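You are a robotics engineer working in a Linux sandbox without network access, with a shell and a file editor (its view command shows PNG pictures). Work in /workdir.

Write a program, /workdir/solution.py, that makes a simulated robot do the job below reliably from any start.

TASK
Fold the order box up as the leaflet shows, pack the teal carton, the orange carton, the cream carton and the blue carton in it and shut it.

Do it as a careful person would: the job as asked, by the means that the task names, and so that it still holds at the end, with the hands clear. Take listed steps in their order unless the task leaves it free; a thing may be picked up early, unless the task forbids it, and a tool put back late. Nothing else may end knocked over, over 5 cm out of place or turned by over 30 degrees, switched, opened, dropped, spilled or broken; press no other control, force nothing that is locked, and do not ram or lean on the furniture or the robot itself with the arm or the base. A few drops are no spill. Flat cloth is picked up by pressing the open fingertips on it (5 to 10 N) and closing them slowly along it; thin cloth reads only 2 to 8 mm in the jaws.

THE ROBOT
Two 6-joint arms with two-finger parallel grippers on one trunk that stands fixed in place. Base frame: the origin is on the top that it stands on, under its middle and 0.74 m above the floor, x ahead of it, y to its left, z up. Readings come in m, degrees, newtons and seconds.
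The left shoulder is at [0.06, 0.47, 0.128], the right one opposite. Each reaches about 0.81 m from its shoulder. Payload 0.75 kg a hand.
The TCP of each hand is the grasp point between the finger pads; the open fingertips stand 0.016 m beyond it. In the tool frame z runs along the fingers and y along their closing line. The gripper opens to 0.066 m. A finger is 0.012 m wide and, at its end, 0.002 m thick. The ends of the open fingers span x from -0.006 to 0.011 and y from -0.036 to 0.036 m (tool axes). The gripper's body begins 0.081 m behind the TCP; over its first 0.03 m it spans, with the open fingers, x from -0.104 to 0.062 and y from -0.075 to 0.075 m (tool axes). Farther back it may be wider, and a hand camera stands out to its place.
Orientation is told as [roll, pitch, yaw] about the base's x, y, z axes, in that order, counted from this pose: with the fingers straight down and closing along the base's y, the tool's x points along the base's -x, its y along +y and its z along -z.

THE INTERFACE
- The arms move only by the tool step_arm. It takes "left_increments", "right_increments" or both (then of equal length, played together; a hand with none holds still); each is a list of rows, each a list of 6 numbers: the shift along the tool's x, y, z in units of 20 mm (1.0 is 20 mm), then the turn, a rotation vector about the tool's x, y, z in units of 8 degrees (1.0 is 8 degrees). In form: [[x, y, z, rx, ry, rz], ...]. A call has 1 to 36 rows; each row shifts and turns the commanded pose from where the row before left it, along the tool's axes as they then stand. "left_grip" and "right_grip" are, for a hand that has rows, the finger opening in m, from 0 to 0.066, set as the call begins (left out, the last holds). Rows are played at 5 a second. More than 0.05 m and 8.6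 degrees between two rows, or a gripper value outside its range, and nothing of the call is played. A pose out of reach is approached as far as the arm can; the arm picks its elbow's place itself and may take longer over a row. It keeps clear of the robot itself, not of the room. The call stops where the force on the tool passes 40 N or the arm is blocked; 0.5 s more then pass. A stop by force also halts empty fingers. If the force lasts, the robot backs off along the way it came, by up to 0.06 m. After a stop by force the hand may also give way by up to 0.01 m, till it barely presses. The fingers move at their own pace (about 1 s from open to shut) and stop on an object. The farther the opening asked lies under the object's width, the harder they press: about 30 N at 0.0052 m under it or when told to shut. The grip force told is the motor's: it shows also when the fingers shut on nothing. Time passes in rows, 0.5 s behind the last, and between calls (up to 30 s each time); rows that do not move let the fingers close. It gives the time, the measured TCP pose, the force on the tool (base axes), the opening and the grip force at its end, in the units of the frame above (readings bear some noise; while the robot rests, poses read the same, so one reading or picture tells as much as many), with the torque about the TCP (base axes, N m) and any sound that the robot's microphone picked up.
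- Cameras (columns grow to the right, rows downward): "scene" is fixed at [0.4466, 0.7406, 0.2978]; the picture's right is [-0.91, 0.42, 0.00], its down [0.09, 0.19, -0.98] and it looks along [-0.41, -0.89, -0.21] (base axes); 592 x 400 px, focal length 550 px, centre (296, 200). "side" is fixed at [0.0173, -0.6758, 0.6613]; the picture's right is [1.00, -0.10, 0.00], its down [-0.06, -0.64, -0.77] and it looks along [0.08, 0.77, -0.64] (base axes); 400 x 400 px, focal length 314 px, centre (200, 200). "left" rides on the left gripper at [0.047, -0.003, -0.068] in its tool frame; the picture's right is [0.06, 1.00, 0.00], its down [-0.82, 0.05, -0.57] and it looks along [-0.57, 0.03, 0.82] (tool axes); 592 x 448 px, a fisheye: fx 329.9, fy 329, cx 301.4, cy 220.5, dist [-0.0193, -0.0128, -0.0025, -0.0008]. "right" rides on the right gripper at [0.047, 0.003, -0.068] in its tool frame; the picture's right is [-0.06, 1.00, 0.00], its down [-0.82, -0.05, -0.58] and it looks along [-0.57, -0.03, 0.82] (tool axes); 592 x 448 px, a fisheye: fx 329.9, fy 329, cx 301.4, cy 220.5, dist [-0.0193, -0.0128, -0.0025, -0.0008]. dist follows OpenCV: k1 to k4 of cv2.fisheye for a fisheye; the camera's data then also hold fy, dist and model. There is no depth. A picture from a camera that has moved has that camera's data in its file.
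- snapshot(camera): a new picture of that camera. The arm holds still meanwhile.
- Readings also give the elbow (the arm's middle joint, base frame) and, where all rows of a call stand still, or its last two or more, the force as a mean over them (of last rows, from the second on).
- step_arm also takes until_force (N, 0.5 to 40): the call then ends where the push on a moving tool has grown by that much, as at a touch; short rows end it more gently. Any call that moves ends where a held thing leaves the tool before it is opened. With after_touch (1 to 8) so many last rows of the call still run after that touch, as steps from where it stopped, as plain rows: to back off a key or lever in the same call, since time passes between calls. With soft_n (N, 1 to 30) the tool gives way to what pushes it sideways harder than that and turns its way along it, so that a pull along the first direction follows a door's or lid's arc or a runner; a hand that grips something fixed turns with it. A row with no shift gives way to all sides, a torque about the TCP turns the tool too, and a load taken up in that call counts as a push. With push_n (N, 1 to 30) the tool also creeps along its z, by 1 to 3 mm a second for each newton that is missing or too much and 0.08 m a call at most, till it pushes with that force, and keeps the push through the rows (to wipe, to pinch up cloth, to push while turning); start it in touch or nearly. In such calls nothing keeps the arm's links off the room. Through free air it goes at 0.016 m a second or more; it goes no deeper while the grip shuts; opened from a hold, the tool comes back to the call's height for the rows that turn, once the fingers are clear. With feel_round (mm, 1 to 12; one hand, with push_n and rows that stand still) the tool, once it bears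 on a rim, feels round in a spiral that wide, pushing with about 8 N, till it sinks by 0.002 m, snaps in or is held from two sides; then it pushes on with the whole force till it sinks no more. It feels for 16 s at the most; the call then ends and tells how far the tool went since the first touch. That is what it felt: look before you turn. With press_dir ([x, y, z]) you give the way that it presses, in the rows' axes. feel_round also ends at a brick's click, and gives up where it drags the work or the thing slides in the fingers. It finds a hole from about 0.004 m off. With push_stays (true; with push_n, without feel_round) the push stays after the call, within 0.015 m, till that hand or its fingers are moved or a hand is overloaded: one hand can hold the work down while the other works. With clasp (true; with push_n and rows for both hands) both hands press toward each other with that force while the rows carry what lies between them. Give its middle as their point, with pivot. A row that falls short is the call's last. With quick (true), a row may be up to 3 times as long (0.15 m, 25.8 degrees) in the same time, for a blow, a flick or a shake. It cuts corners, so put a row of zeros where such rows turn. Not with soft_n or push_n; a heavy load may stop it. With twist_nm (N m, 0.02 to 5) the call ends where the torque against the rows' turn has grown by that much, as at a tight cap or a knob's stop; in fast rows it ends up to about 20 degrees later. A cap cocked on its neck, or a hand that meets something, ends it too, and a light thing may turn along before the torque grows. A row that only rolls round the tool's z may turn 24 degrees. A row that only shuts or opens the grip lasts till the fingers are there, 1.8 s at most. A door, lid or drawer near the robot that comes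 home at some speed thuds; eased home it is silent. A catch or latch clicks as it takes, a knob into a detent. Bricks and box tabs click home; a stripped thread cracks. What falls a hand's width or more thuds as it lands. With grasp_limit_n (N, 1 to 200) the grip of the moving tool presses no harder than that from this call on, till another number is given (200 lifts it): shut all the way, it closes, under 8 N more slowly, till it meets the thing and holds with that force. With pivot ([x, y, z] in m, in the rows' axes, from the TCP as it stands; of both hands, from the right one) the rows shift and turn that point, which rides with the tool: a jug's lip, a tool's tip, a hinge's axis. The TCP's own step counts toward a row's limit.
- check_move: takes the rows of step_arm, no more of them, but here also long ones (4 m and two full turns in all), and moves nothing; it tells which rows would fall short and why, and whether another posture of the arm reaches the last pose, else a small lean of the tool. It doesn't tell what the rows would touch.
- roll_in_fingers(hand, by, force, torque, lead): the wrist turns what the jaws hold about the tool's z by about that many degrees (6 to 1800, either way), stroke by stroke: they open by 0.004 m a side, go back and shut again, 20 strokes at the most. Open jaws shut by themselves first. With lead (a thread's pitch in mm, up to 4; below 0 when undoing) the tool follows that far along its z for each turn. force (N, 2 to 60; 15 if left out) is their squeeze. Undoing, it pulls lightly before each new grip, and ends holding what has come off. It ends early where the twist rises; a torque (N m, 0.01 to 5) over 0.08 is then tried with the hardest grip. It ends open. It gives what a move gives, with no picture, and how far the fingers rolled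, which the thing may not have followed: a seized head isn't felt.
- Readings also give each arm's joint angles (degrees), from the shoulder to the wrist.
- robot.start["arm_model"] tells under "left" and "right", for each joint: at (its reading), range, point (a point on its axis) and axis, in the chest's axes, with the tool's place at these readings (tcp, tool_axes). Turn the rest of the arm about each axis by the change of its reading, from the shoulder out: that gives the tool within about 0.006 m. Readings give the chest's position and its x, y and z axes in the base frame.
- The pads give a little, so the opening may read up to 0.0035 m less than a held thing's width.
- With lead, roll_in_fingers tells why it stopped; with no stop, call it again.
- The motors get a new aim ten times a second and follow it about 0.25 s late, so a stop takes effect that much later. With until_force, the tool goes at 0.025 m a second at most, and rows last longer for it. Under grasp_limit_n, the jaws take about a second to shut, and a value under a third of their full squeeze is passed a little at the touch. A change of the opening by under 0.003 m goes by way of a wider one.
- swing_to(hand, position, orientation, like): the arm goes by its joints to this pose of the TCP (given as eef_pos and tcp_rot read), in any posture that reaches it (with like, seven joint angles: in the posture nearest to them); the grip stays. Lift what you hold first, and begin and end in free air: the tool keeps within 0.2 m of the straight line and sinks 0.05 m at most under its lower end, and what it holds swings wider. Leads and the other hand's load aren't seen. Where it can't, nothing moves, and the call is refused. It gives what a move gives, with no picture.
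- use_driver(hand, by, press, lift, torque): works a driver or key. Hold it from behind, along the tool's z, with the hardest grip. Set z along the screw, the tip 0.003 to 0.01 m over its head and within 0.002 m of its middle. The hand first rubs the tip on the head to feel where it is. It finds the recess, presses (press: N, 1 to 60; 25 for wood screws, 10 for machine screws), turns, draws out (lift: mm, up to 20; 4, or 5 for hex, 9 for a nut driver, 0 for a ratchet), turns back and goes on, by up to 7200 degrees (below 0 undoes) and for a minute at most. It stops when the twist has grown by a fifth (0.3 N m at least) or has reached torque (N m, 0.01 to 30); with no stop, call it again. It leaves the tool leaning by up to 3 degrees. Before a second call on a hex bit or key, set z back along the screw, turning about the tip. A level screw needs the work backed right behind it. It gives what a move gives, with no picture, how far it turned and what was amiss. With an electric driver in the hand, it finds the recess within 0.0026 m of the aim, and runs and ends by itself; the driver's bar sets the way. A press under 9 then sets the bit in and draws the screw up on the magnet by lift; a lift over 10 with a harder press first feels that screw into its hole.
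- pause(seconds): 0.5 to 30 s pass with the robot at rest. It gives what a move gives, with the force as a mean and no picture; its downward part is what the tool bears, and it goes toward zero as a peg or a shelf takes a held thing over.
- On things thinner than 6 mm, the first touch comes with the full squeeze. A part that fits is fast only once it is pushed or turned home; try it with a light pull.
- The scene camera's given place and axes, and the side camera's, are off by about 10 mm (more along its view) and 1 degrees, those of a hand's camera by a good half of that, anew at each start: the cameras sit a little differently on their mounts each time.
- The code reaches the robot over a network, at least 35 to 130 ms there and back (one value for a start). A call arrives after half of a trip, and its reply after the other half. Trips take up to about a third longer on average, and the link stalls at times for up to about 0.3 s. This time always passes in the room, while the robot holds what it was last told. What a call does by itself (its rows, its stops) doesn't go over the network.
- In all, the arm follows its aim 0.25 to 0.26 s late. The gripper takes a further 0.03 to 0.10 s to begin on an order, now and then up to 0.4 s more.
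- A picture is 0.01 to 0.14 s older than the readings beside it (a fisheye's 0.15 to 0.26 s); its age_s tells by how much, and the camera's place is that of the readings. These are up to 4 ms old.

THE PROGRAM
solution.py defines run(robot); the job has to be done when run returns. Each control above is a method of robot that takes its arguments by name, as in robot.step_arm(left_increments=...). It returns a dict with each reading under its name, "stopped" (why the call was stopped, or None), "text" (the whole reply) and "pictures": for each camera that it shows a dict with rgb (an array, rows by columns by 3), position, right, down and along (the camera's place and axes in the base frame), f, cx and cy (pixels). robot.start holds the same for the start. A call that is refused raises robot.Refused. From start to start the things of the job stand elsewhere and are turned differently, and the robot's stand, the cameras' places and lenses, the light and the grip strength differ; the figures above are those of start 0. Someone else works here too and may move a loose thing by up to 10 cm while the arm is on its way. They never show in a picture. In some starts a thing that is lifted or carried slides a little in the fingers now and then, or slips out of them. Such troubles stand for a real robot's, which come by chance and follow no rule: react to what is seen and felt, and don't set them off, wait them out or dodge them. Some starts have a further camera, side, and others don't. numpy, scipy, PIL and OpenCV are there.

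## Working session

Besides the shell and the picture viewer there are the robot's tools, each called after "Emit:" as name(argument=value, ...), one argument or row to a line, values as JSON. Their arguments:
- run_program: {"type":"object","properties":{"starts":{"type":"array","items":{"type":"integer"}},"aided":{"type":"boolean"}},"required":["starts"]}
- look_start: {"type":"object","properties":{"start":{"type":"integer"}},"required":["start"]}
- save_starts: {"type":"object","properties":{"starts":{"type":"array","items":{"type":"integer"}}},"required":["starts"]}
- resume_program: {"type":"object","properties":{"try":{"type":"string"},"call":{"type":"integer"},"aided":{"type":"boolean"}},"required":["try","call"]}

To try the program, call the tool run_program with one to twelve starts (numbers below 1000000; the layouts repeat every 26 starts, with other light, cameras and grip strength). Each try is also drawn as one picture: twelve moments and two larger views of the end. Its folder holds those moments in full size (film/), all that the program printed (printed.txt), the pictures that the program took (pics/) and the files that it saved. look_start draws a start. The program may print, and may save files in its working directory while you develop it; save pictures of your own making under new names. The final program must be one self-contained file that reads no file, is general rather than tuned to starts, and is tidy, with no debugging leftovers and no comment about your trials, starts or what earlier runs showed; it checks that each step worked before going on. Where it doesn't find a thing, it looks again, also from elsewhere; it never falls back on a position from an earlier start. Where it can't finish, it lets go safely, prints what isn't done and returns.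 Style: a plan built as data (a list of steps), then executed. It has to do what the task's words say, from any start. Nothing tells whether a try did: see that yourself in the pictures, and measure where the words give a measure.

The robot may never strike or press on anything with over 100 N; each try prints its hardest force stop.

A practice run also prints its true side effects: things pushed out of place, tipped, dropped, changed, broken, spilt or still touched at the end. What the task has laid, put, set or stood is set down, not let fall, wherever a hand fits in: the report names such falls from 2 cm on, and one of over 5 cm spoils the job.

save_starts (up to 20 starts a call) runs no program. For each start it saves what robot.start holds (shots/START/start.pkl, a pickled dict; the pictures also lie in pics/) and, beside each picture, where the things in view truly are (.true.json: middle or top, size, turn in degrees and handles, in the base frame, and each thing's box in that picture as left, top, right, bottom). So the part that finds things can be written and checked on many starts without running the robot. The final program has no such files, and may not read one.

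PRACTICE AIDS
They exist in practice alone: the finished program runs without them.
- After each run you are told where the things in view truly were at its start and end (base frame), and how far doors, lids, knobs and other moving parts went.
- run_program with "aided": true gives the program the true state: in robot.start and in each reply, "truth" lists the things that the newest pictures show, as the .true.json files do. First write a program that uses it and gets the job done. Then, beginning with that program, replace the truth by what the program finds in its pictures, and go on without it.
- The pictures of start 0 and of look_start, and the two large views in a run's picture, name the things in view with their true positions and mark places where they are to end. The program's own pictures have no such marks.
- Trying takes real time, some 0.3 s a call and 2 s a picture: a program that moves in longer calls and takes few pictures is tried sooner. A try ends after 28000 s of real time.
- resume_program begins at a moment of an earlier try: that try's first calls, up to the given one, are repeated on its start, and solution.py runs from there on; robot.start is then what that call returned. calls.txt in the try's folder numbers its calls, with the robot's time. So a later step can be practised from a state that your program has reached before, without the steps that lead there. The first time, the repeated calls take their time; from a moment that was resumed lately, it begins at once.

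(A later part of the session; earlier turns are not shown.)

```bash
cd /workdir; cat dev/p1_base.py dev/p2_arm.py dev/p3_box.py
```

```text
import collections
import contextlib
import copy
import itertools
import re

import numpy as np
import cv2
from scipy.ndimage import gaussian_filter, map_coordinates, maximum_filter, maximum_filter1d
from scipy.optimize import least_squares
from scipy.spatial import cKDTree
from scipy.spatial.transform import Rotation

HANDS = ("left", "right")
DOWN = np.diag([-1.0, 1.0, -1.0])
UP = np.array([0.0, 0.0, 1.0])
TIP = np.array([0.0038, 0.0, 0.016])  # middle of the fingertips, in the tool frame
OPEN = 0.066


class Trouble(Exception):
    """A step that cannot be finished."""


class Moved(Trouble):
    """A thing that is no longer where a step was planned for it."""


# ---------------------------------------------------------------- geometry

def turn(axis, angle):
    """Rotation matrix about a unit axis; the angle is in radians."""
    x, y, z = axis
    c, s = np.cos(angle), np.sin(angle)
    d = 1 - c
    return np.array([[c + x * x * d, x * y * d - z * s, x * z * d + y * s],
                     [x * y * d + z * s, c + y * y * d, y * z * d - x * s],
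                     [x * z * d - y * s, y * z * d + x * s, c + z * z * d]])


def rot_x(degrees):
    return turn((1, 0, 0), np.radians(degrees))


def rot_y(degrees):
    return turn((0, 1, 0), np.radians(degrees))


def rot_z(degrees):
    return turn((0, 0, 1), np.radians(degrees))


def exp_rot(vector):
    angle = np.sqrt(vector @ vector)
    return turn(vector / angle, angle) if angle > 1e-12 else np.eye(3)


def log_rot(matrix):
    skew = np.array([matrix[2, 1] - matrix[1, 2], matrix[0, 2] - matrix[2, 0], matrix[1, 0] - matrix[0, 1]]) / 2
    sine, cosine = np.sqrt(skew @ skew), (np.trace(matrix) - 1) / 2
    if cosine < -0.9:
        return Rotation.from_matrix(matrix).as_rotvec()
    return skew * (np.arctan2(sine, cosine) / sine if sine > 1e-12 else 1.0)


def nearest_rotation(matrix):
    u, _, v = np.linalg.svd(matrix)
    return u @ v


def wrap(degrees, period=360.0):
    return (degrees + period / 2) % period - period / 2


def hand_rot(heading, lean=0.0, spin=0.0):
    """Tool axes: the fingers lean from straight down toward the heading, then spin about themselves."""
    return rot_z(heading) @ rot_y(-lean) @ DOWN @ rot_z(spin)


class Pose:
    """A place p with axes R; as the aim of a hand, also the force that the hand is to exert there."""

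    def __init__(self, p, R=np.eye(3), push=(0, 0, 0)):
        self.p, self.R, self.push = np.asarray(p, float), R, np.asarray(push, float)

    def __matmul__(self, other):
        if isinstance(other, Pose):
            return Pose(self.p + self.R @ other.p, self.R @ other.R, self.R @ other.push)
        return np.asarray(other, float) @ self.R.T + self.p

    def inv(self):
        return Pose(-self.R.T @ self.p, self.R.T)

    def shifted(self, by):
        return Pose(self.p + by, self.R, self.push)

    def pressing(self, newtons):
        return Pose(self.p, self.R, -newtons * UP)

    def toward(self, other, part):
        return Pose(self.p + (other.p - self.p) * part, self.R @ exp_rot(log_rot(self.R.T @ other.R) * part),
                    self.push + (other.push - self.push) * part)

    def gap(self, other):
        """Distance in m and angle in degrees."""
        return np.linalg.norm(other.p - self.p), np.degrees(np.linalg.norm(log_rot(self.R.T @ other.R)))

    @property
    def yaw(self):
        return np.degrees(np.arctan2(self.R[1, 0], self.R[0, 0]))


def on_table(x, y, yaw):
    return Pose([x, y, 0.0], rot_z(yaw))


# ---------------------------------------------------------------- arms

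JOINTS = [0, 1, 3, 4, 5, 6]  # the third reading is no joint
UPPER_ARM, FOREARM, HAND_LENGTH, CRANK = 0.3059, 0.3, 0.2, np.radians(11.24)


class Arm:
    """One arm: its chain of joints, where it truly is for given readings, and how it trails its command."""

    def __init__(self, name, start):
        model, chest = start["arm_model"][name], np.array(start["chest position"])
        self.name = name
        self.at = np.radians(np.array(model["at"])[JOINTS])
        self.points = np.array(model["point"])[JOINTS] + chest
        self.axes = np.array(model["axis"])[JOINTS]
        self.axes /= np.linalg.norm(self.axes, axis=1)[:, None]
        self.limits = np.radians(np.array(model["range"])[JOINTS]) + np.radians([2.5, -2.5])
        self.rest = Pose(np.array(model["tcp"]) + chest, nearest_rotation(np.array(model["tool_axes"]).T))
        self.shoulder = self.chain(np.zeros(6))[2][1]
        side = 1 if name == "left" else -1
        self.nominal_mount = Pose([0.047, -0.003 * side, -0.068], rot_z(90 - 3.4 * side) @ rot_x(-35.1))
        self.errors = np.zeros(len(ERROR_SPREAD))
        self.trailing, self.doubt = TRAILING.copy(), np.array([np.diag(row ** 2) for row in TRAILING_SPREAD])
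        self.way, self.load = np.zeros(6), np.zeros((0, 3))  # way: how each joint moved last; load: points round a thing in the hand
        self.read(start)
        self.resync()

    def chain(self, q):
        """Tool pose, joint axes and joint points for joint angles q."""
        R, t, axes, points = np.eye(3), np.zeros(3), np.empty((6, 3)), np.empty((6, 3))
        for i in range(6):
            axes[i], points[i] = R @ self.axes[i], R @ self.points[i] + t
            R = R @ turn(self.axes[i], q[i] - self.at[i])
            t = points[i] - R @ self.points[i]
        return Pose(t, R) @ self.rest, axes, points

    def weight_torque(self, q):
        """Rough torque of the arm's own weight about each joint."""
        tool, axes, points = self.chain(q)
        masses = [(1.0, (points[1] + points[2]) / 2, 1), (0.8, (points[2] + points[4]) / 2, 3),
                  (0.9, (points[4] + tool.p) / 2 - 0.01 * tool.R[:, 0], 5)]
        torque = np.zeros(6)
        for mass, centre, last in masses:
            lever = centre - points[:last + 1]
            torque[:last + 1] += 9.8 * mass * (lever[:, 0] * axes[:last + 1, 1] - lever[:, 1] * axes[:last + 1, 0])
        return torque

    @staticmethod
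    def deviation(torque, way, errors):
        """How far the true joint angles lie from their readings: offset, flex and play."""
        return errors[:6] + errors[12:18] * torque - errors[18:24] * way

    def mount(self, errors=None):
        errors = self.errors if errors is None else errors
        return Pose(self.nominal_mount.p + errors[6:9], exp_rot(errors[9:12]) @ self.nominal_mount.R)

    def true_tool(self, q, way):
        return self.chain(q + self.deviation(self.weight_torque(q), way, self.errors))[0].shifted(self.errors[24:])

    def solve(self, tool, q):
        """Joint angles near q that put the chain's tool at a pose, and what is left over."""
        q = q.copy()
        for _ in range(40):
            now, axes, points = self.chain(q)
            miss = np.r_[tool.p - now.p, 0.2 * log_rot(tool.R @ now.R.T)]
            if np.abs(miss).max() < 2e-6:
                break
            jac = np.vstack([np.cross(axes, now.p - points).T, 0.2 * axes.T])
            step = np.linalg.solve(jac.T @ jac + 1e-6 * np.eye(6), jac.T @ miss)
            q += step * min(1.0, 0.3 / np.abs(step).max())
        return q, np.linalg.norm(miss)

    def joints_for(self, tip, q, way):
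        """Readings at which the fingertips truly stand at a pose."""
        off = self.deviation(self.weight_torque(q), way, self.errors)
        true, miss = self.solve(tip.shifted(-self.errors[24:]) @ Pose(-TIP), q + off)
        q = true - self.deviation(self.weight_torque(true), way, self.errors)
        if miss > 1e-3 or np.any(q < self.limits[:, 0]) or np.any(q > self.limits[:, 1]):
            raise Trouble(f"the {self.name} arm does not reach {np.round(tip.p, 3)} (joints {np.degrees(q).round()})")
        return q

    def postures(self, P, R):
        """Rough joint angles along runs of fingertip places and axes, for the better wrist flip, and their margin in degrees."""
        sign, wrist = self.axes[0, 2], P + R @ (-TIP - [0, 0, HAND_LENGTH]) - self.shoulder
        bend = np.arccos(np.clip(((wrist ** 2).sum(axis=-1) - UPPER_ARM ** 2 - FOREARM ** 2) / (2 * UPPER_ARM * FOREARM), -1, 1))
        lift = (np.arctan2(np.hypot(wrist[..., 0], wrist[..., 1]), wrist[..., 2])
                - np.arctan2(FOREARM * np.sin(bend), UPPER_ARM + FOREARM * np.cos(bend)))
        heading = np.arctan2(wrist[..., 1], wrist[..., 0])
        c, s, C, S = (f(angle)[..., None] for angle in (heading, lift + bend) for f in (np.cos, np.sin))
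        outward, y = c * R[..., 0, :] + s * R[..., 1, :], c * R[..., 1, :] - s * R[..., 0, :]
        x, z = C * outward - S * R[..., 2, :], S * outward + C * R[..., 2, :]
        q = np.stack([sign * heading, lift - CRANK, bend + CRANK, sign * np.arctan2(y[..., 2], x[..., 2]),
                      np.arccos(np.clip(z[..., 2], -1, 1)), sign * np.arctan2(z[..., 1], -z[..., 0])], axis=-1)
        q = wrap(np.array([q, q * [1, 1, 1, 1, -1, 1] + np.pi * np.array([0, 0, 0, 1, 0, 1])]), 2 * np.pi)
        q[..., 1:, :] = q[..., :1, :] + np.cumsum(wrap(np.diff(q, axis=-2), 2 * np.pi), axis=-2)
        margin = np.minimum(q - self.limits[:, 0], self.limits[:, 1] - q).min(axis=-1)
        margin = np.degrees(np.minimum(margin, np.minimum(np.abs(q[..., 4]) - 0.22, bend / 2 - 0.1)).min(axis=-1))
        flipped = np.diff(np.minimum(margin, 25) - np.abs(q[..., 3]).max(axis=-1), axis=0)[0] > 0
        return np.where(flipped[..., None, None], q[1], q[0]), np.where(flipped, margin[1], margin[0])

    def joints_along(self, *tips):
        return self.postures(np.array([tip.p for tip in tips]), np.array([tip.R for tip in tips]))[0]

    def read(self, reply):
        name = self.name
        self.reading = Pose(reply[name + "_eef_pos"],
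                            Rotation.from_euler("xyz", reply[name + "_tcp_rot"], degrees=True).as_matrix() @ DOWN)
        self.angles = reply[name + "_joint angles"]
        q = np.radians(np.array(self.angles)[JOINTS])
        self.q = (q + self.solve(self.reading, q)[0]) / 2
        self.force = np.array(reply[name + "_wrist_force"])
        self.width = reply[name + "_grip_width"]
        self.squeeze = reply[name + "_grasp_force"]

    def resync(self):
        """Takes the measured pose as the commanded one."""
        self.command, self.q_command, self.q_goal = self.reading, self.q.copy(), self.q.copy()
        self.goal = self.tip

    @property
    def tip(self):
        return self.true_tool(self.q, self.way) @ Pose(TIP)

    def effort(self, tip, q):
        """How far the soft joints have to be led on for the fingertips to exert their push."""
        _, axes, points = self.chain(q)
        return np.cross(axes, tip.p - points) @ tip.push / STIFFNESS

    def commands_for(self, tips):
        """Joint commands that lead the fingertips through poses, ahead by the friction and the sag."""
        q, way, anchor, plan = self.q_goal, self.way, self.q_goal + self.effort(self.goal, self.q_goal), []
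        for tip in tips:
            q = self.joints_for(tip, q, way)
            led = q + self.effort(tip, q)
            moved = np.abs(led - anchor) > np.radians(0.12)
            way, anchor = np.where(moved, np.sign(led - anchor), way), np.where(moved, led, anchor)
            plan.append((tip, q, way, led + self.lead(q, way)))
        return plan

    def causes(self, q, way):
        torque = self.weight_torque(q)
        return np.c_[way, way * np.abs(torque), torque, np.ones(6)]

    def lead(self, q, way):
        """How far the command has to be ahead of the joints, for their friction and their sag."""
        return (self.trailing * self.causes(q, way)).sum(axis=1)

    def learn_trailing(self):
        """Updates the lead from how far the arm has come to rest behind its command in free air."""
        self.doubt[:, 3, 3] += np.radians(0.06) ** 2
        causes = self.causes(self.q, self.way)
        spread = np.einsum("ijk,ik->ij", self.doubt, causes)
        gain = spread / ((spread * causes).sum(axis=1) + np.radians(0.22) ** 2)[:, None]
        self.trailing += gain * np.clip(self.q_command - self.q - self.lead(self.q, self.way), -0.015, 0.015)[:, None]
        self.doubt -= gain[:, :, None] * spread[:, None]


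# For each joint: friction, friction per N m, sag per N m and a constant.
TRAILING = np.radians([[0.28, 0, 0, 0], [0.3, 0.05, -0.12, 0], [0.38, 0.03, -0.14, 0], [0.12, 0, -0.3, 0], [0.12, 0, 0, 0], [0.28, 0, 0, 0]])
TRAILING_SPREAD = np.radians([[0.12, 0.02, sag, 0.2] for sag in (0, 0.05, 0.06, 0.2, 0.2, 0)])
STIFFNESS = np.array([95.0, 250.0, 240.0, 70.0, 80.0, 40.0])  # N m per radian
# Joint offsets, the camera's shift and turn on its mount, flex per N m, play, and the shift of the arm's foot.
ERROR_SPREAD = np.r_[np.radians([1.0, 1.0, 1.0, 2.0, 2.0, 2.0]), [0.005] * 3, np.radians([0.7] * 3),
                     np.radians([0.01, 0.05, 0.1, 0.4, 0.4, 0.1]), np.radians([0.1, 0.05, 0.05, 0.15, 0.15, 0.15]), [0.002] * 3]


class Rig:
    """Both arms, moved through true fingertip poses."""

    def __init__(self, robot):
        self.robot = robot
        self.arms = {name: Arm(name, robot.start) for name in HANDS}
        self.clicks = 0

    def call(self, control, **arguments):
        try:
            return getattr(self.robot, control)(**arguments)
        except self.robot.Refused as refusal:
            raise Trouble(f"the robot refuses: {refusal}") from None

    def take(self, reply):
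        self.clicks += reply["text"].count("click")
        for arm in self.arms.values():
            arm.read(reply)
        return reply

    def move(self, paths, grip=None, pace=0.02, swing=6.0, wait=0, **options):
        """Leads each arm in paths through its list of poses, in step."""
        tips = {arm: [] for arm in paths}
        last = {arm: arm.goal for arm in paths}
        for i in range(max(len(path) for path in paths.values())):
            aims = {arm: path[min(i, len(path) - 1)] for arm, path in paths.items()}
            gaps = np.array([[*last[arm].gap(aims[arm]), np.linalg.norm(aims[arm].push - last[arm].push),
                              np.ptp(arm.joints_along(last[arm], aims[arm]), axis=0).max()] for arm in paths])
            count = max(1, int(np.ceil((gaps / [pace, swing, 6.5, 0.18]).max() - 1e-6)))
            for arm in paths:
                tips[arm] += [last[arm].toward(aims[arm], k / count) for k in range(1, count + 1)]
            last = aims
        plans = {arm: arm.commands_for(tips[arm] + [last[arm]] * wait) for arm in paths}
        for first in range(0, len(next(iter(plans.values()))), 32):
            self.play({arm: plan[first:first + 32] for arm, plan in plans.items()}, grip or {}, options)

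    def play(self, plans, grip, options):
        """Sends one call. A card that slips from between the fingers ends it early; the rest is then sent anew."""
        call = dict(options)
        runs = {arm: [arm.command] + [arm.chain(row[3])[0] for row in plan] for arm, plan in plans.items()}
        gaps = np.array([[a.gap(b) for a, b in zip(run, run[1:])] for run in runs.values()])
        counts = (gaps / [0.049, 8.5]).max(axis=(0, 2)).astype(int) + 1
        for arm, run in runs.items():
            aims = [a.toward(b, k / count) for a, b, count in zip(run, run[1:], counts) for k in range(count)] + run[-1:]
            steps = [a.inv() @ b for a, b in zip(aims, aims[1:])]
            call[arm.name + "_increments"] = [np.r_[step.p / 0.02, np.degrees(log_rot(step.R)) / 8].tolist() for step in steps]
            if arm in grip:
                call[arm.name + "_grip"] = float(grip[arm])
        reply = self.call("step_arm", **call)
        for arm, plan in plans.items():
            arm.command, (arm.goal, arm.q_goal, arm.way, arm.q_command) = runs[arm][-1], plan[-1]
        self.take(reply)
        slipped = re.search(r"row (\d+).*held thing left", reply["stopped"] or "")
        if slipped and not any(len(arm.load) for arm in plans):
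            rest = {arm: plan[np.searchsorted(np.cumsum(counts[:-1]), int(slipped[1])):] for arm, plan in plans.items()}
            for arm in self.arms.values():
                arm.command = arm.reading
                rest.setdefault(arm, [(arm.goal, arm.q_goal, arm.way, arm.q_command)] * max(map(len, rest.values())))
            return self.play(rest, grip, options)
        if reply["stopped"] or "out of reach" in reply["text"]:
            for arm in self.arms.values() if reply["stopped"] else plans:
                arm.resync()
            raise Trouble(f"a move was cut short: {reply['stopped'] or 'out of reach'}")
        for arm in plans:
            if np.abs(arm.q - arm.q_goal).max() > 0.2:
                arm.q_goal = arm.joints_for(arm.goal, arm.q, arm.way)

    def swing_to(self, arm, command):
        """Sends an arm through free air to a joint command; from then on, its commanded pose is a known one."""
        aim = arm.chain(command)[0]
        angles = Rotation.from_matrix(aim.R @ DOWN).as_euler("xyz", degrees=True)
        try:
            reply = self.take(self.call("swing_to", hand=arm.name, position=aim.p.tolist(), orientation=angles.tolist(),
                                        like=np.insert(np.degrees(command), 2, 0).tolist()))
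        except Trouble as trouble:
            print('   !!', trouble)
            rows = np.linspace(arm.q_command, command, 2 + int(np.abs(command - arm.q_command).max() / 0.07))[1:]
            for first in range(0, len(rows), 12):
                self.play({arm: [(arm.goal, q, arm.way, q) for q in rows[first:first + 12]]}, {}, {})
            return
        if reply["stopped"] or np.abs(arm.q - command).max() > 0.2:
            for each in self.arms.values():
                each.resync()
            raise Trouble(f"the {arm.name} arm did not arrive: {reply['stopped']}")
        arm.command, arm.q_command = aim, command

    def sync(self, arm):
        arm.resync()
        self.swing_to(arm, arm.q + arm.lead(arm.q, np.zeros(6)))

    def swing(self, arm, tip, q):
        """Goes by the joints to a fingertip pose, in the posture nearest to q."""
        q = arm.joints_for(tip, q, arm.way)
        way = np.where(np.abs(q - arm.q) > 0.02, np.sign(q - arm.q), arm.way)
        self.swing_to(arm, q + arm.lead(q, way))
        arm.goal, arm.q_goal, arm.way = tip, q, way

    def pause(self, seconds):
        self.take(self.call("pause", seconds=seconds))

    def picture(self, camera):
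        return self.call("snapshot", camera=camera)["pictures"][camera]

# ---------------------------------------------------------------- the box
# Box frame: the origin lies under the middle of the floor, u (x) runs to the box's right, v (y) toward its lid.

CARD, SPACING = 0.003, 0.003  # the card's thickness; the distance between marks on an edge
HALF_WIDTH, HALF_DEPTH, WALL = 0.0965, 0.0715, 0.048


def mirrored(half):
    return half + [(-u, v) for u, v in half[::-1]]


def make_panels():
    """name: (parent, point on the crease, axis that folds it up, outline counter-clockwise), lying flat, in m."""
    panels = {
        "floor": (None, (0, 71.5), (-1, 0), mirrored([(96.5, -71.5), (96.5, 71.5)])),
        "front": ("floor", (0, -71.5), (-1, 0), mirrored([(97, -119.6), (97, -71.5)])),
        "top": ("front", (0, -119.6), (-1, 0), mirrored([(94.3, -126.6), (94.3, -119.6)])),
        "inner": ("top", (0, -126.6), (-1, 0), mirrored(
            [(37, -172.6), (38, -175.8), (69, -175.8), (70, -172.6), (90.8, -172.6), (94, -126.6)])),
        "back": ("floor", (0, 71.5), (1, 0), mirrored([(96.5, 71.5), (96.5, 119.6)])),
        "lid": ("back", (0, 119.6), (1, 0), mirrored([(92.2, 119.6), (92.2, 252.7)])),
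        "flap": ("lid", (0, 252.7), (1, 0), mirrored([(86.8, 252.7), (75.5, 292.3)])),
    }
    right = {
        "side": ("floor", (96.5, 0), (0, -1), [(96.5, -68.3), (144.5, -68.3), (144.5, 68.3), (96.5, 68.3)]),
        "front ear": ("side", (0, -68.3), (-1, 0),
                      [(99.8, -128.4), (132.5, -128.4), (142.6, -108.3), (142.6, -68.3), (99.8, -68.3)]),
        "back ear": ("side", (0, 68.3), (1, 0),
                     [(99.6, 68.3), (142.6, 68.3), (142.6, 104), (132.4, 123.8), (99.6, 123.8)]),
        "wing": ("lid", (92.2, 0), (0, -1),
                 [(92.2, 126), (100, 127.5), (108, 133), (120, 146), (132, 169.5), (132, 230), (92.2, 245.8)]),
    }
    for name, (parent, point, axis, outline) in right.items():
        for side, sign in (("right ", 1), ("left ", -1)):
            panels[side + name] = (side + parent if parent == "side" else parent, (point[0] * sign, point[1]),
                                   (axis[0], axis[1] * sign), [(u * sign, v) for u, v in outline[::sign]])
    return {name: (parent, np.r_[np.array(point) / 1000, CARD / 2], np.r_[axis, 0.0], np.array(outline) / 1000)
            for name, (parent, point, axis, outline) in panels.items()}


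PANELS = make_panels()
CREASES = list(PANELS)[1:]
SLOTS = [np.array([(a, -67), (a, -62.7), (b, -62.7), (b, -67)]) / 1000 for a, b in ((35.8, 71.5), (-71.5, -35.8))]


class Shape:
    """A thing of flat panels that creases join, with marks along its edges; its tint is red and blue against green, and a tolerance.

    Its state is x, y, z (m), its yaw and the angles of its creases (degrees). A mark lies on a cut edge, at the upper face (1) or
    the lower (-1), or on a crease (0); inward leads from it into its panel, beyond along the cut or into the neighbouring panel."""

    def __init__(self, panels, thickness, holes=(), tint=None):
        self.panels, self.thickness, self.tint = panels, thickness, tint
        self.turns = np.eye(len(panels), dtype=bool)  # for each panel, the creases that move it
        names, rows = list(panels), []
        for number, (name, (parent, _, _, outline)) in enumerate(panels.items()):
            upper = names.index(parent or name)
            self.turns[number] |= self.turns[upper]
            creases = {child: (p[:2], [x[1], -x[0]]) for child, (up, p, x, _) in panels.items() if up and name in (up, child)}
            for ring in [outline, *(() if parent else holes)]:
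                for a, b in zip(ring, np.roll(ring, -1, axis=0)):
                    length = np.linalg.norm(b - a)
                    along = np.r_[b - a, 0] / length
                    inward = np.cross(UP, along)
                    on = [child for child, (p, normal) in creases.items() if np.abs(([a, b] - p) @ normal).max() < 1e-4]
                    faces = [(upper, 0, -inward)] * (name in on) if on else [(number, 1, -UP), (number, -1, UP)]
                    rows += [(number, other, face, np.r_[a, (1 + face) * thickness / 2] + along * t, along, inward, beyond)
                             for t in np.arange(SPACING, length - 0.002, SPACING) for other, face, beyond in faces]
        self.panel, self.neighbour, self.face, self.place, self.along, self.inward, self.beyond = map(np.array, zip(*rows))
        self.low, self.high = ([np.r_[end(outline, axis=0), z] for *_, outline in panels.values()]
                               for end, z in ((np.min, 0), (np.max, thickness)))

    def poses(self, state):
        """Where each panel's flat outline goes."""
        poses = {None: Pose(state[:3], rot_z(state[3]))}
        for (name, (parent, point, axis, _)), angle in zip(self.panels.items(), np.radians(state[4:])):
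            R = turn(axis, angle)
            poses[name] = poses[parent] @ Pose(point - R @ point, R)
        return [poses[name] for name in self.panels]

    def blocks(self, poses):
        return list(zip(poses, self.low, self.high))


def block_shape(size, tint=None):
    """A block that tips over its near edge."""
    outline = np.array([(-1, -1), (1, -1), (1, 1), (-1, 1)]) * size[:2] / 2
    return Shape({"block": (None, np.r_[0, -size[1] / 2, 0], np.eye(3)[0], outline)}, size[2], tint=tint)


def box_state(box, angles):
    """Creases that are left out lie flat. The floor's angle is that by which the box tips over its back crease."""
    return np.r_[box.p, box.yaw, [angles.get(name, 0.0) for name in PANELS]]


def panel_poses(angles):
    return dict(zip(PANELS, BOX.poses(box_state(Pose([0, 0, 0]), angles))))


BOX = Shape(PANELS, CARD, SLOTS)

# The cartons: length, width and height, and the place of each in the box.
CARTONS = {"teal": (0.058, 0.042, 0.02), "orange": (0.062, 0.04, 0.018), "cream": (0.05, 0.036, 0.018), "blue": (0.054, 0.04, 0.02)}
PLACES = {name: Pose([u, v, CARD], rot_z(90)) for name, u, v in (
    ("teal", -0.037, -0.024), ("orange", 0.037, -0.022), ("cream", 0.037, 0.0398), ("blue", -0.037, 0.0378))}
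TINTS = {"teal": (-0.8, 0.02, 0.35), "orange": (0.8, -1.1, 0.55), "cream": (0.02, -0.13, 0.09), "blue": (-0.38, 0.55, 0.25)}
SHAPES = {name: block_shape(size, TINTS[name]) for name, size in CARTONS.items()}
TRAY = block_shape((0.17, 0.2, 0.009), (-0.05, 0.1, 0.13))
LEAFLET = block_shape((0.42, 0.3, 0.001))
```

```bash
cd /workdir; cat dev/p5_room.py dev/p7_hands.py
```

```text
# ---------------------------------------------------------------- room to move

def shell(low, high, heights, top_low=None, top_high=None):
    """Points on a tapered block of the hand; mm, across the fingertip frame and up from the fingertips."""
    sizes = np.r_[np.subtract(high, low), heights[1] - heights[0]]
    parts = np.stack(np.meshgrid(*(np.linspace(0, 1, int(size / 19) + 2) for size in sizes)), axis=-1).reshape(-1, 3)
    parts = parts[(parts % 1 == 0).any(axis=1)]
    a, b = (foot + np.subtract(top or foot, foot) * parts[:, 2:] for foot, top in ((low, top_low), (high, top_high)))
    return np.c_[a + (b - a) * parts[:, :2], -heights[0] - sizes[2] * parts[:, 2]] / 1000


FINGER = np.vstack([shell((-8, 0.5), (7, 4.5), (7, 65), (-32, 6), (23, 27)), shell((-32, 6), (23, 27), (77, 90), (-22, 8), (15, 27))])
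BODY = np.vstack([shell((-30, -75), (16, 75), (90, 117)), shell((-45, -16), (28, 16), (132, 150)),
                  shell((-127, -27), (-45, 27), (110, 157)), shell((15, -11), (60, 11), (80, 110)),
                  [(0.04 * np.cos(a), 0.04 * np.sin(a), -h) for a in np.arange(0, 6.2, 0.63) for h in np.arange(0.165, 0.25, 0.02)]])
FINGERS = 2 * len(FINGER)
MAST = [((0, 0, 0), (0, 0, 0.08), 0.046), ((0, 0, 0.09), (-0.2, 0, 0.59), 0.022)]
FEET = [(Pose([0.06, 0.4425 * side, 0]), np.array([-0.117, -0.101, -1]), np.array([0.117, 0.101, 0.1])) for side in (1, -1)]
ROOMY, TIGHT = 0.02, 0.004
GUARD = 0.057  # radius round a forearm that the robot keeps the other arm out of


def hand_points(width):
    """Points on the fingers, then on the hand's body, in the fingertip frame."""
    finger = FINGER + [0, width / 2, 0]
    return np.vstack([finger, finger * [1, -1, 1], BODY])


def arm_points(arm, q, tip, width, girth=0.046):
    _, axes, joints = arm.chain(q)
    ring = girth * np.array([turn(axes[3], angle) @ axes[2] for angle in np.arange(0, 6, 0.45)])
    forearm = joints[2] + np.arange(0, 1.1, 0.06)[:, None, None] * (joints[4] - joints[2]) + ring
    return np.vstack([tip @ hand_points(width), tip @ arm.load, forearm.reshape(-1, 3)])


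def gaps_to_rod(points, a, b, radius):
    along, off = np.subtract(b, a), points - a
    return np.linalg.norm(off - np.clip(off @ along / (along @ along), 0, 1)[..., None] * along, axis=-1) - radius


def gaps_to_block(points, pose, low, high):
    inside = (points - pose.p) @ pose.R
    off = np.maximum(np.maximum(low - inside, inside - high), 0)
    return np.sqrt(np.einsum("...i,...i", off, off))


def gap_between(points, others):
    return min(cKDTree(others).query(points, distance_upper_bound=2 * ROOMY)[0].min(), 2 * ROOMY)


def panel_blocks(box, angles):
    return dict(zip(PANELS, BOX.blocks(BOX.poses(box_state(box, angles)))))


def box_points(angles):
    """Points round all panels, in the box frame."""
    return np.vstack([pose @ np.linspace([*a, CARD / 2], [*b, CARD / 2], int(np.linalg.norm(b - a) / 0.025) + 1, endpoint=False)
                      for name, pose in panel_poses(angles).items() for a, b in zip(PANELS[name][3], np.roll(PANELS[name][3], -1, 0))])


class Room:
    """The distance from any place to what stands round the box, and the stretch of x in which the table is."""
    CELL, LOW, HIGH = 0.004, np.array([-0.34, -0.62, 0.0]), np.array([0.7, 0.62, 0.32])

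    def __init__(self, blocks, table):
        self.blocks, self.tray, self.table = blocks, blocks[0][0], table
        xs, ys, zs = (np.arange(a, b, self.CELL) for a, b in zip(self.LOW, self.HIGH))
        self.field = np.empty((len(xs), len(ys), len(zs)), np.float32)
        for field, x in zip(self.field, xs):
            points = np.stack(np.broadcast_arrays(x, ys[:, None], zs), axis=-1)
            mast = [np.where(points[..., 2] > 0.014, gaps_to_rod(points, *rod), 1) for rod in MAST]  # flat card slides under it
            field[:] = np.min(mast + [gaps_to_block(points, *foot) for foot in FEET]
                              + [2 * gaps_to_block(points, *block) for block in blocks], axis=0)

    def gaps(self, points, frame=Pose([0, 0, 0])):
        """Distances at points that are given in a frame."""
        cells = points.reshape(-1, 3) @ np.float32(frame.R.T / self.CELL) + np.float32((frame.p - self.LOW) / self.CELL + 0.5)
        return self.field.take(np.ravel_multi_index(cells.astype(int).T, self.field.shape, mode="clip")).reshape(points.shape[:-1])

    def for_box(self, box, points, borne):
        """Room round the box's points; 0 unless the table bears certain others."""
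        x = (box @ borne)[:, 0]
        return self.gaps(points, box).min() if self.table[0] < x.min() and x.max() < self.table[1] else 0.0


class Reach:
    """One way for a hand to do a job: the fingertip poses that mark it (box frame), the opening and a style."""

    def __init__(self, poses, width, cost=0.0, **style):
        self.poses, self.width, self.cost = poses, width, cost
        self.__dict__.update(style)


class Ways:
    """The reaches that keep clear of the box, which passes through states meanwhile. The fingers may touch some panels.

    A help is given since a certain pose of the working hand. Both hands may have to bear a push in some direction."""

    def __init__(self, angles, push, reaches, states, touched, since=0):
        self.push, self.since = push, since
        P, R = (np.array([[getattr(pose, part) for pose in reach.poses] for reach in reaches]) for part in "pR")
        points = np.array([hand_points(reach.width) for reach in reaches])[:, None] @ R.swapaxes(2, 3) + P[:, :, None]
        room = np.minimum(ROOMY, points[:, :, FINGERS:, 2].min(axis=(1, 2)))
        for i, state in enumerate(states):
            for name, block in panel_blocks(Pose([0, 0, 0]), {**angles, **state}).items():
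                gaps = gaps_to_block(points[:, min(i, P.shape[1] - 1)], *block)
                room = np.minimum(room, 2 * gaps[:, FINGERS:].min(axis=1))
                if name not in touched:
                    room = np.minimum(room, (1.2 if "side" in name else 4) * gaps[:, :FINGERS].min(axis=1))
        keep = room > TIGHT
        self.reaches, self.room, self.P, self.R = [r for r, k in zip(reaches, keep) if k], room[keep], P[keep], R[keep]
        self.points, self.cost = points[keep].astype(np.float32), np.array([reach.cost for reach in self.reaches])

    def rate(self, arm, box, room, wanted=True):
        """The least room of each reach, in m; a degree to a joint's limit counts as a millimetre."""
        lever = np.abs((box @ self.P[:, 1] - arm.shoulder) @ np.cross(UP, box.R @ self.push))  # the first joint is the softest
        least = np.where(wanted, np.minimum(self.room, (0.47 - lever) / 7), 0)
        use = least > TIGHT
        least[use] = np.minimum(least[use], arm.postures(box @ self.P[use], box.R @ self.R[use])[1] / 1000)
        use = least > TIGHT
        least[use] = np.minimum(least[use], room.gaps(self.points[use], box).min(axis=(1, 2), initial=1))
        return least

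    def take(self, number, arm, box):
        """A reach as an arm would do it; None if the robot's own guard round its feet would stop it."""
        reach = copy.copy(self.reaches[number])
        reach.arm, tips = arm, [box @ pose for pose in reach.poses]
        reach.q = arm.joints_along(*tips)
        reach.points = [arm_points(arm, q, tip, reach.width, GUARD) for q, tip in zip(reach.q, tips)]
        as_read = np.vstack([arm.chain(q - arm.errors[:6])[0] @ (TIP + hand_points(reach.width)) for q in reach.q])
        return reach if min(gaps_to_block(as_read, *foot).min() for foot in FEET) > 0.002 else None


class Task:
    """The ways of a working hand, and those of the other hand for each help that it gives, for the box with certain angles."""

    def __init__(self, angles, work, *helps, borne=(), hands=HANDS, push=(0, 0, 0), fetching=False):
        self.work, *self.helps = (Ways(angles, push, *ways) for ways in (work, *helps))
        self.hands, self.fetching, self.apart = hands, fetching, {}
        self.swept = np.unique(np.vstack([box_points({**angles, **state}) for state in work[1]]).round(4), axis=0).astype(np.float32)
        self.borne = np.array([(u, v, 0) for u, v in [*borne, *itertools.product((-0.08, 0.08), (-0.055, 0.055))]])

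    def room_between(self, number, ways):
        """Room between one working reach and each helping one."""
        if (number, ways) not in self.apart:
            tree = cKDTree(self.work.points[number, ways.since:].reshape(-1, 3))
            self.apart[number, ways] = 1.5 * (tree.query(ways.points[:, :3], distance_upper_bound=0.022)[0].min(axis=(1, 2)) - 0.008)
        return self.apart[number, ways]

    def options(self, arms, box, room, fussy, count):
        """Some of the best choices: (merit, room, working arm, its reach's number, other arm, its best numbers for each help)."""
        found = []
        for arm, other in (arms, arms[::-1]):
            works = self.work.rate(arm, box, room, arm.name in self.hands)
            numbers = [i for i in np.argsort(fussy * self.work.cost - works) if works[i] > TIGHT][:count]
            rates = [ways.rate(other, box, room, np.any([self.room_between(i, ways) > TIGHT for i in numbers], axis=0))
                     for ways in self.helps if numbers]
            for i in numbers:
                least, cost, ranks = works[i], self.work.cost[i], []
                for ways, rate in zip(self.helps, rates):
                    rooms = np.minimum(np.minimum(rate, self.room_between(i, ways)), works[i])
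                    order = np.argsort(np.where(rooms > TIGHT, fussy * ways.cost - rooms, 1))[:count]
                    least, cost = min(least, rooms[order[0]]), cost + ways.cost[order[0]]
                    ranks.append(order[rooms[order] > TIGHT])
                if least > TIGHT:
                    found.append((least - fussy * cost, least, arm, i, other, ranks))
        return sorted(found, key=lambda choice: -choice[0])

    def room_at(self, arms, box, room):
        """How much room the task has with the box at a place."""
        round_box = room.for_box(box, self.swept, self.borne)
        if self.fetching:  # the hand has to get at the tray, and from there to the box without climbing over the lid
            high, extent = box @ self.swept[self.swept[:, 2] > 0.06], np.array([0.105, 0.125, 1])
            round_box = min(round_box, gaps_to_block(high, room.tray, -extent, extent).min(),
                            0.01 + gaps_to_rod(high * [1, 1, 0], box.p, room.tray.p, 0).min() / 5)
        found = round_box > TIGHT and self.options(arms, box, room, 0.25, 4)
        return min(found[0][1], round_box) if found else 0.0

    def choose(self, arms, box, room):
        """The working reach and the helping ones."""
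        for _, least, arm, i, other, ranks in self.options(arms, box, room, 1.0, 12):
            chosen = [self.work.take(i, arm, box)]
            for ways, numbers in zip(self.helps, ranks):
                helps = (ways.take(j, other, box) for j in numbers if chosen[0])
                chosen.append(next((reach for reach in helps if reach and
                                    gap_between(np.vstack(chosen[0].points[ways.since:]), np.vstack(reach.points)) > 0.01), None))
            if all(chosen):
                chosen[0].room = least
                return chosen
        raise Trouble("there is no room for the hands")


# The box has to be moved about for the hands to get at it. Its stations lie on a grid of x, y and yaw; costs are in seconds.
STATIONS = np.arange(-0.06, 0.39, 0.02), np.arange(-0.28, 0.29, 0.02), np.arange(-180.0, 180, 10)
NEIGHBOURS = [(step, 0.5 * np.linalg.norm(step)) for step in itertools.product((-1, 0, 1), repeat=3) if any(step)]
MOVE_COST = 14.0


def station(cell):
    return on_table(*(axis[i] for axis, i in zip(STATIONS, cell)))


def cell_of(box):
    (xs, ys, yaws), (x, y, _) = STATIONS, box.p
    return np.abs(xs[1:-1] - x).argmin() + 1, np.abs(ys[1:-1] - y).argmin() + 1, np.abs(wrap(yaws - box.yaw)).argmin()


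def over_stations(measure):
    shape = [len(axis) for axis in STATIONS]
    values = np.zeros(shape)
    values[1:-1, 1:-1] = np.reshape([measure(station((i + 1, j + 1, k))) for i, j, k in np.ndindex(*np.add(shape, [-2, -2, 0]))],
                                    np.add(shape, [-2, -2, 0]))
    return values


def cramp_cost(room):
    return np.where(room > TIGHT, 70 * (1 - np.minimum(room / ROOMY, 1)) ** 2, np.inf)


class Chart:
    """Where to have the box for a task, so that it and all later ones cost the least."""

    def __init__(self, task, angles, arms, room, later):
        self.task, self.later = task, later.copy()
        self.points, self.borne = box_points(angles).astype(np.float32), task.borne[-4:]
        self.there = cramp_cost(over_stations(lambda box: task.room_at(arms, box, room))) + later
        self.toll = np.interp(over_stations(lambda box: room.for_box(box, self.points, self.borne)), [0, 0.005, 0.012, 0.024, 0.044], [400, 30, 4, 1.5, 0])
        self.toll[[0, -1]] = self.toll[:, [0, -1]] = np.inf
        self.effort = 1 if angles["left side"] > 50 else 3  # the flat blank is harder to move
        self.spread()

    def spread(self):
        """Works out the cost from each station on, with and without moving the box first."""
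        self.moving, before = self.there, None
        while not np.array_equal(self.moving, before):
            before = self.moving
            via = np.min([np.roll(before, step, (0, 1, 2)) + self.effort * price for step, price in NEIGHBOURS], axis=0)
            self.moving = np.minimum(self.there, via + self.toll)
        self.total = np.minimum(self.there, self.moving + self.effort * MOVE_COST)

    def avoid(self, box, around):
        """Makes a place at which the task has failed dear, and so many stations around it."""
        cells = np.ix_(*(np.arange(i - around, i + around + 1) % size for i, size in zip(cell_of(box), self.there.shape)))
        self.there[cells] += 300
        self.later[cells] += 300
        self.spread()

    def route(self, box):
        """The stations that lead from the box's place to the best one."""
        cells = [cell_of(box)]
        while self.moving[cells[-1]] < self.there[cells[-1]]:
            options = [(tuple(np.add(cells[-1], step) % self.there.shape), price) for step, price in NEIGHBOURS]
            cells.append(min(options, key=lambda option: self.moving[option[0]] + self.effort * option[1])[0])
        return [station(cell) for cell in cells[1:] or cells]


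# ---------------------------------------------------------------- the hands

DETOURS = sorted((np.array([x * far, y * far, z]) for x, y in itertools.product((0, 1, -1), repeat=2)
                  for far, z in ((0.04, 0.05), (0.08, 0.08), (0.13, 0.1), (0.05, 0.15))), key=np.linalg.norm)


class Hands:
    """Travel, holding and the other moves that all steps share."""

    def __init__(self, robot):
        self.rig = Rig(robot)
        self.arms = list(self.rig.arms.values())
        self.box, self.angles, self.cartons, self.room, self.holder = None, dict.fromkeys(PANELS, 0.0), {}, None, None
        self.kept = {}  # for the holding hand, the box's pose as that hand has seen it

    def move(self, paths, **options):
        """Leads the arms through poses of the box frame."""
        self.rig.move({arm: [self.kept.get(arm, self.box) @ pose for pose in path] for arm, path in paths.items()}, **options)

    def other(self, arm):
        return self.arms[arm is self.arms[0]]

    def choose(self, task, box=None):
        return task.choose(self.arms, box or self.box, self.room)

    @staticmethod
    def points_of(arm):
        return arm_points(arm, arm.q, arm.tip, arm.width, GUARD - 0.003)

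    def find_way(self, arm, tip, q):
        """Stops of a free way to a pose of the base frame: direct, or by a place above or beside one of its ends or both."""
        blocks, others = panel_blocks(self.box, self.angles).values(), cKDTree(self.points_of(self.other(arm)))

        def room_at(joints):
            points = np.vstack([arm_points(arm, q, arm.true_tool(q, arm.way) @ Pose(TIP), arm.width) for q in joints])
            return min(others.query(points, distance_upper_bound=ROOMY)[0].min() - 0.004, points[:, 2].min(),
                       self.room.gaps(points).min(), *(gaps_to_block(points, *block).min() for block in blocks))

        def is_free(a, b):
            count = 3 + int(np.abs(b - a).max() / 0.13 + np.abs(b - a)[:3].max() / 0.05)
            return room_at(np.linspace(a, b, count)[1:-1]) > wanted

        def places_near(end, seed):
            for detour in DETOURS:
                with contextlib.suppress(Trouble):
                    joints = arm.joints_for(end.shifted(detour), seed, arm.way)
                    if room_at([joints]) > 0.008 and is_free(seed, joints):
                        yield end.shifted(detour), joints

        wanted = np.clip(0.7 * room_at([arm.q, q]), 0.001, 0.008)
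        if is_free(arm.q, q):
            return [(tip, q)]
        outward, inward = [], []
        for first, last in itertools.zip_longest(places_near(arm.tip, arm.q), places_near(tip, q)):
            ways = [[stop] for stop in (last, first) if stop]
            outward += [first] if first else []
            ways += [[stop, last] for stop in outward[-4:] if last] + [[first, stop] for stop in inward[-3:] if first]
            inward += [last] if last else []
            for stops in ways:
                joints = [arm.q] + [stop[1] for stop in stops] + [q]
                if all(is_free(a, b) for a, b in zip(joints[len(stops) - 1:], joints[len(stops):3])):
                    return stops + [(tip, q)]
        return None

    def travel(self, arm, tip, q, needs=None):
        """Swings an arm to a pose of the base frame. The other arm makes way for this, and for the points needed afterward."""
        other = self.other(arm)
        stops = self.find_way(arm, tip, q)
        crowded = needs is not None and gap_between(needs, self.points_of(other)) < 0.014
        if (crowded or not stops) and needs is not None and other is not self.holder:
            self.park(other)
            stops = self.find_way(arm, tip, q)
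        if not stops:
            raise Trouble(f"the {arm.name} arm finds no free way")
        for stop in stops:
            self.rig.swing(arm, *stop)

    def park(self, arm):
        tip = parking_place(arm)
        if arm.goal.gap(tip)[0] > 0.01:
            self.travel(arm, tip, arm.joints_along(tip)[0])

    def lift(self, arm, by=HOVER, **options):
        here = arm.goal.pressing(0)
        self.rig.move({arm: [here, here.shifted(UP * by)]}, pace=0.03, **options)

    def land(self, arm, path, **options):
        """Comes down gently on the last pose of a path; returns how much higher than that it has come to rest."""
        end = path[-1]
        self.move({arm: path[:-1] + [end.shifted(UP * z) for z in (0.016, 0.008, 0.004, 0.001)] + [end.shifted(UP * -0.002).pressing(1)]},
                  pace=0.015, **options)
        return arm.tip.p[2] - (self.box @ end).p[2]

    def let_go(self):
        """Takes the holding hand off the box."""
        arm, self.holder = self.holder, None
        if arm.width > 0.0008:
            self.rig.move({arm: [arm.goal.pressing(0)] * 2}, grip={arm: 0.03}, grasp_limit_n=200)
        self.lift(arm)

    def withdraw(self, arm):
        """Takes a hand back along its fingers from whatever it touches; tells whether it has come free."""
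        here = arm.tip
        apart = (here.p - self.other(arm).tip.p) * [1, 1, 0]
        if arm.width < 0.015 and len(arm.load):
            arm.load = arm.load[:0]
        if arm.width > 0.0008 and not len(arm.load):
            with contextlib.suppress(Trouble):
                self.rig.move({arm: [here] * 3}, grip={arm: min(2 * arm.width + 0.012, OPEN)}, grasp_limit_n=200)
        for away in (0.02 * UP - 0.05 * here.R[:, 2], 0.06 * UP, 0.04 * (UP + apart / np.linalg.norm(apart)), 0.02 * UP):
            with contextlib.suppress(Trouble):
                if here.p[2] < 0.16:
                    self.rig.move({arm: [here] * bool(arm.goal.push.any()) + [here.shifted(away)]})
                self.rig.sync(arm)
                return True
        return False
```

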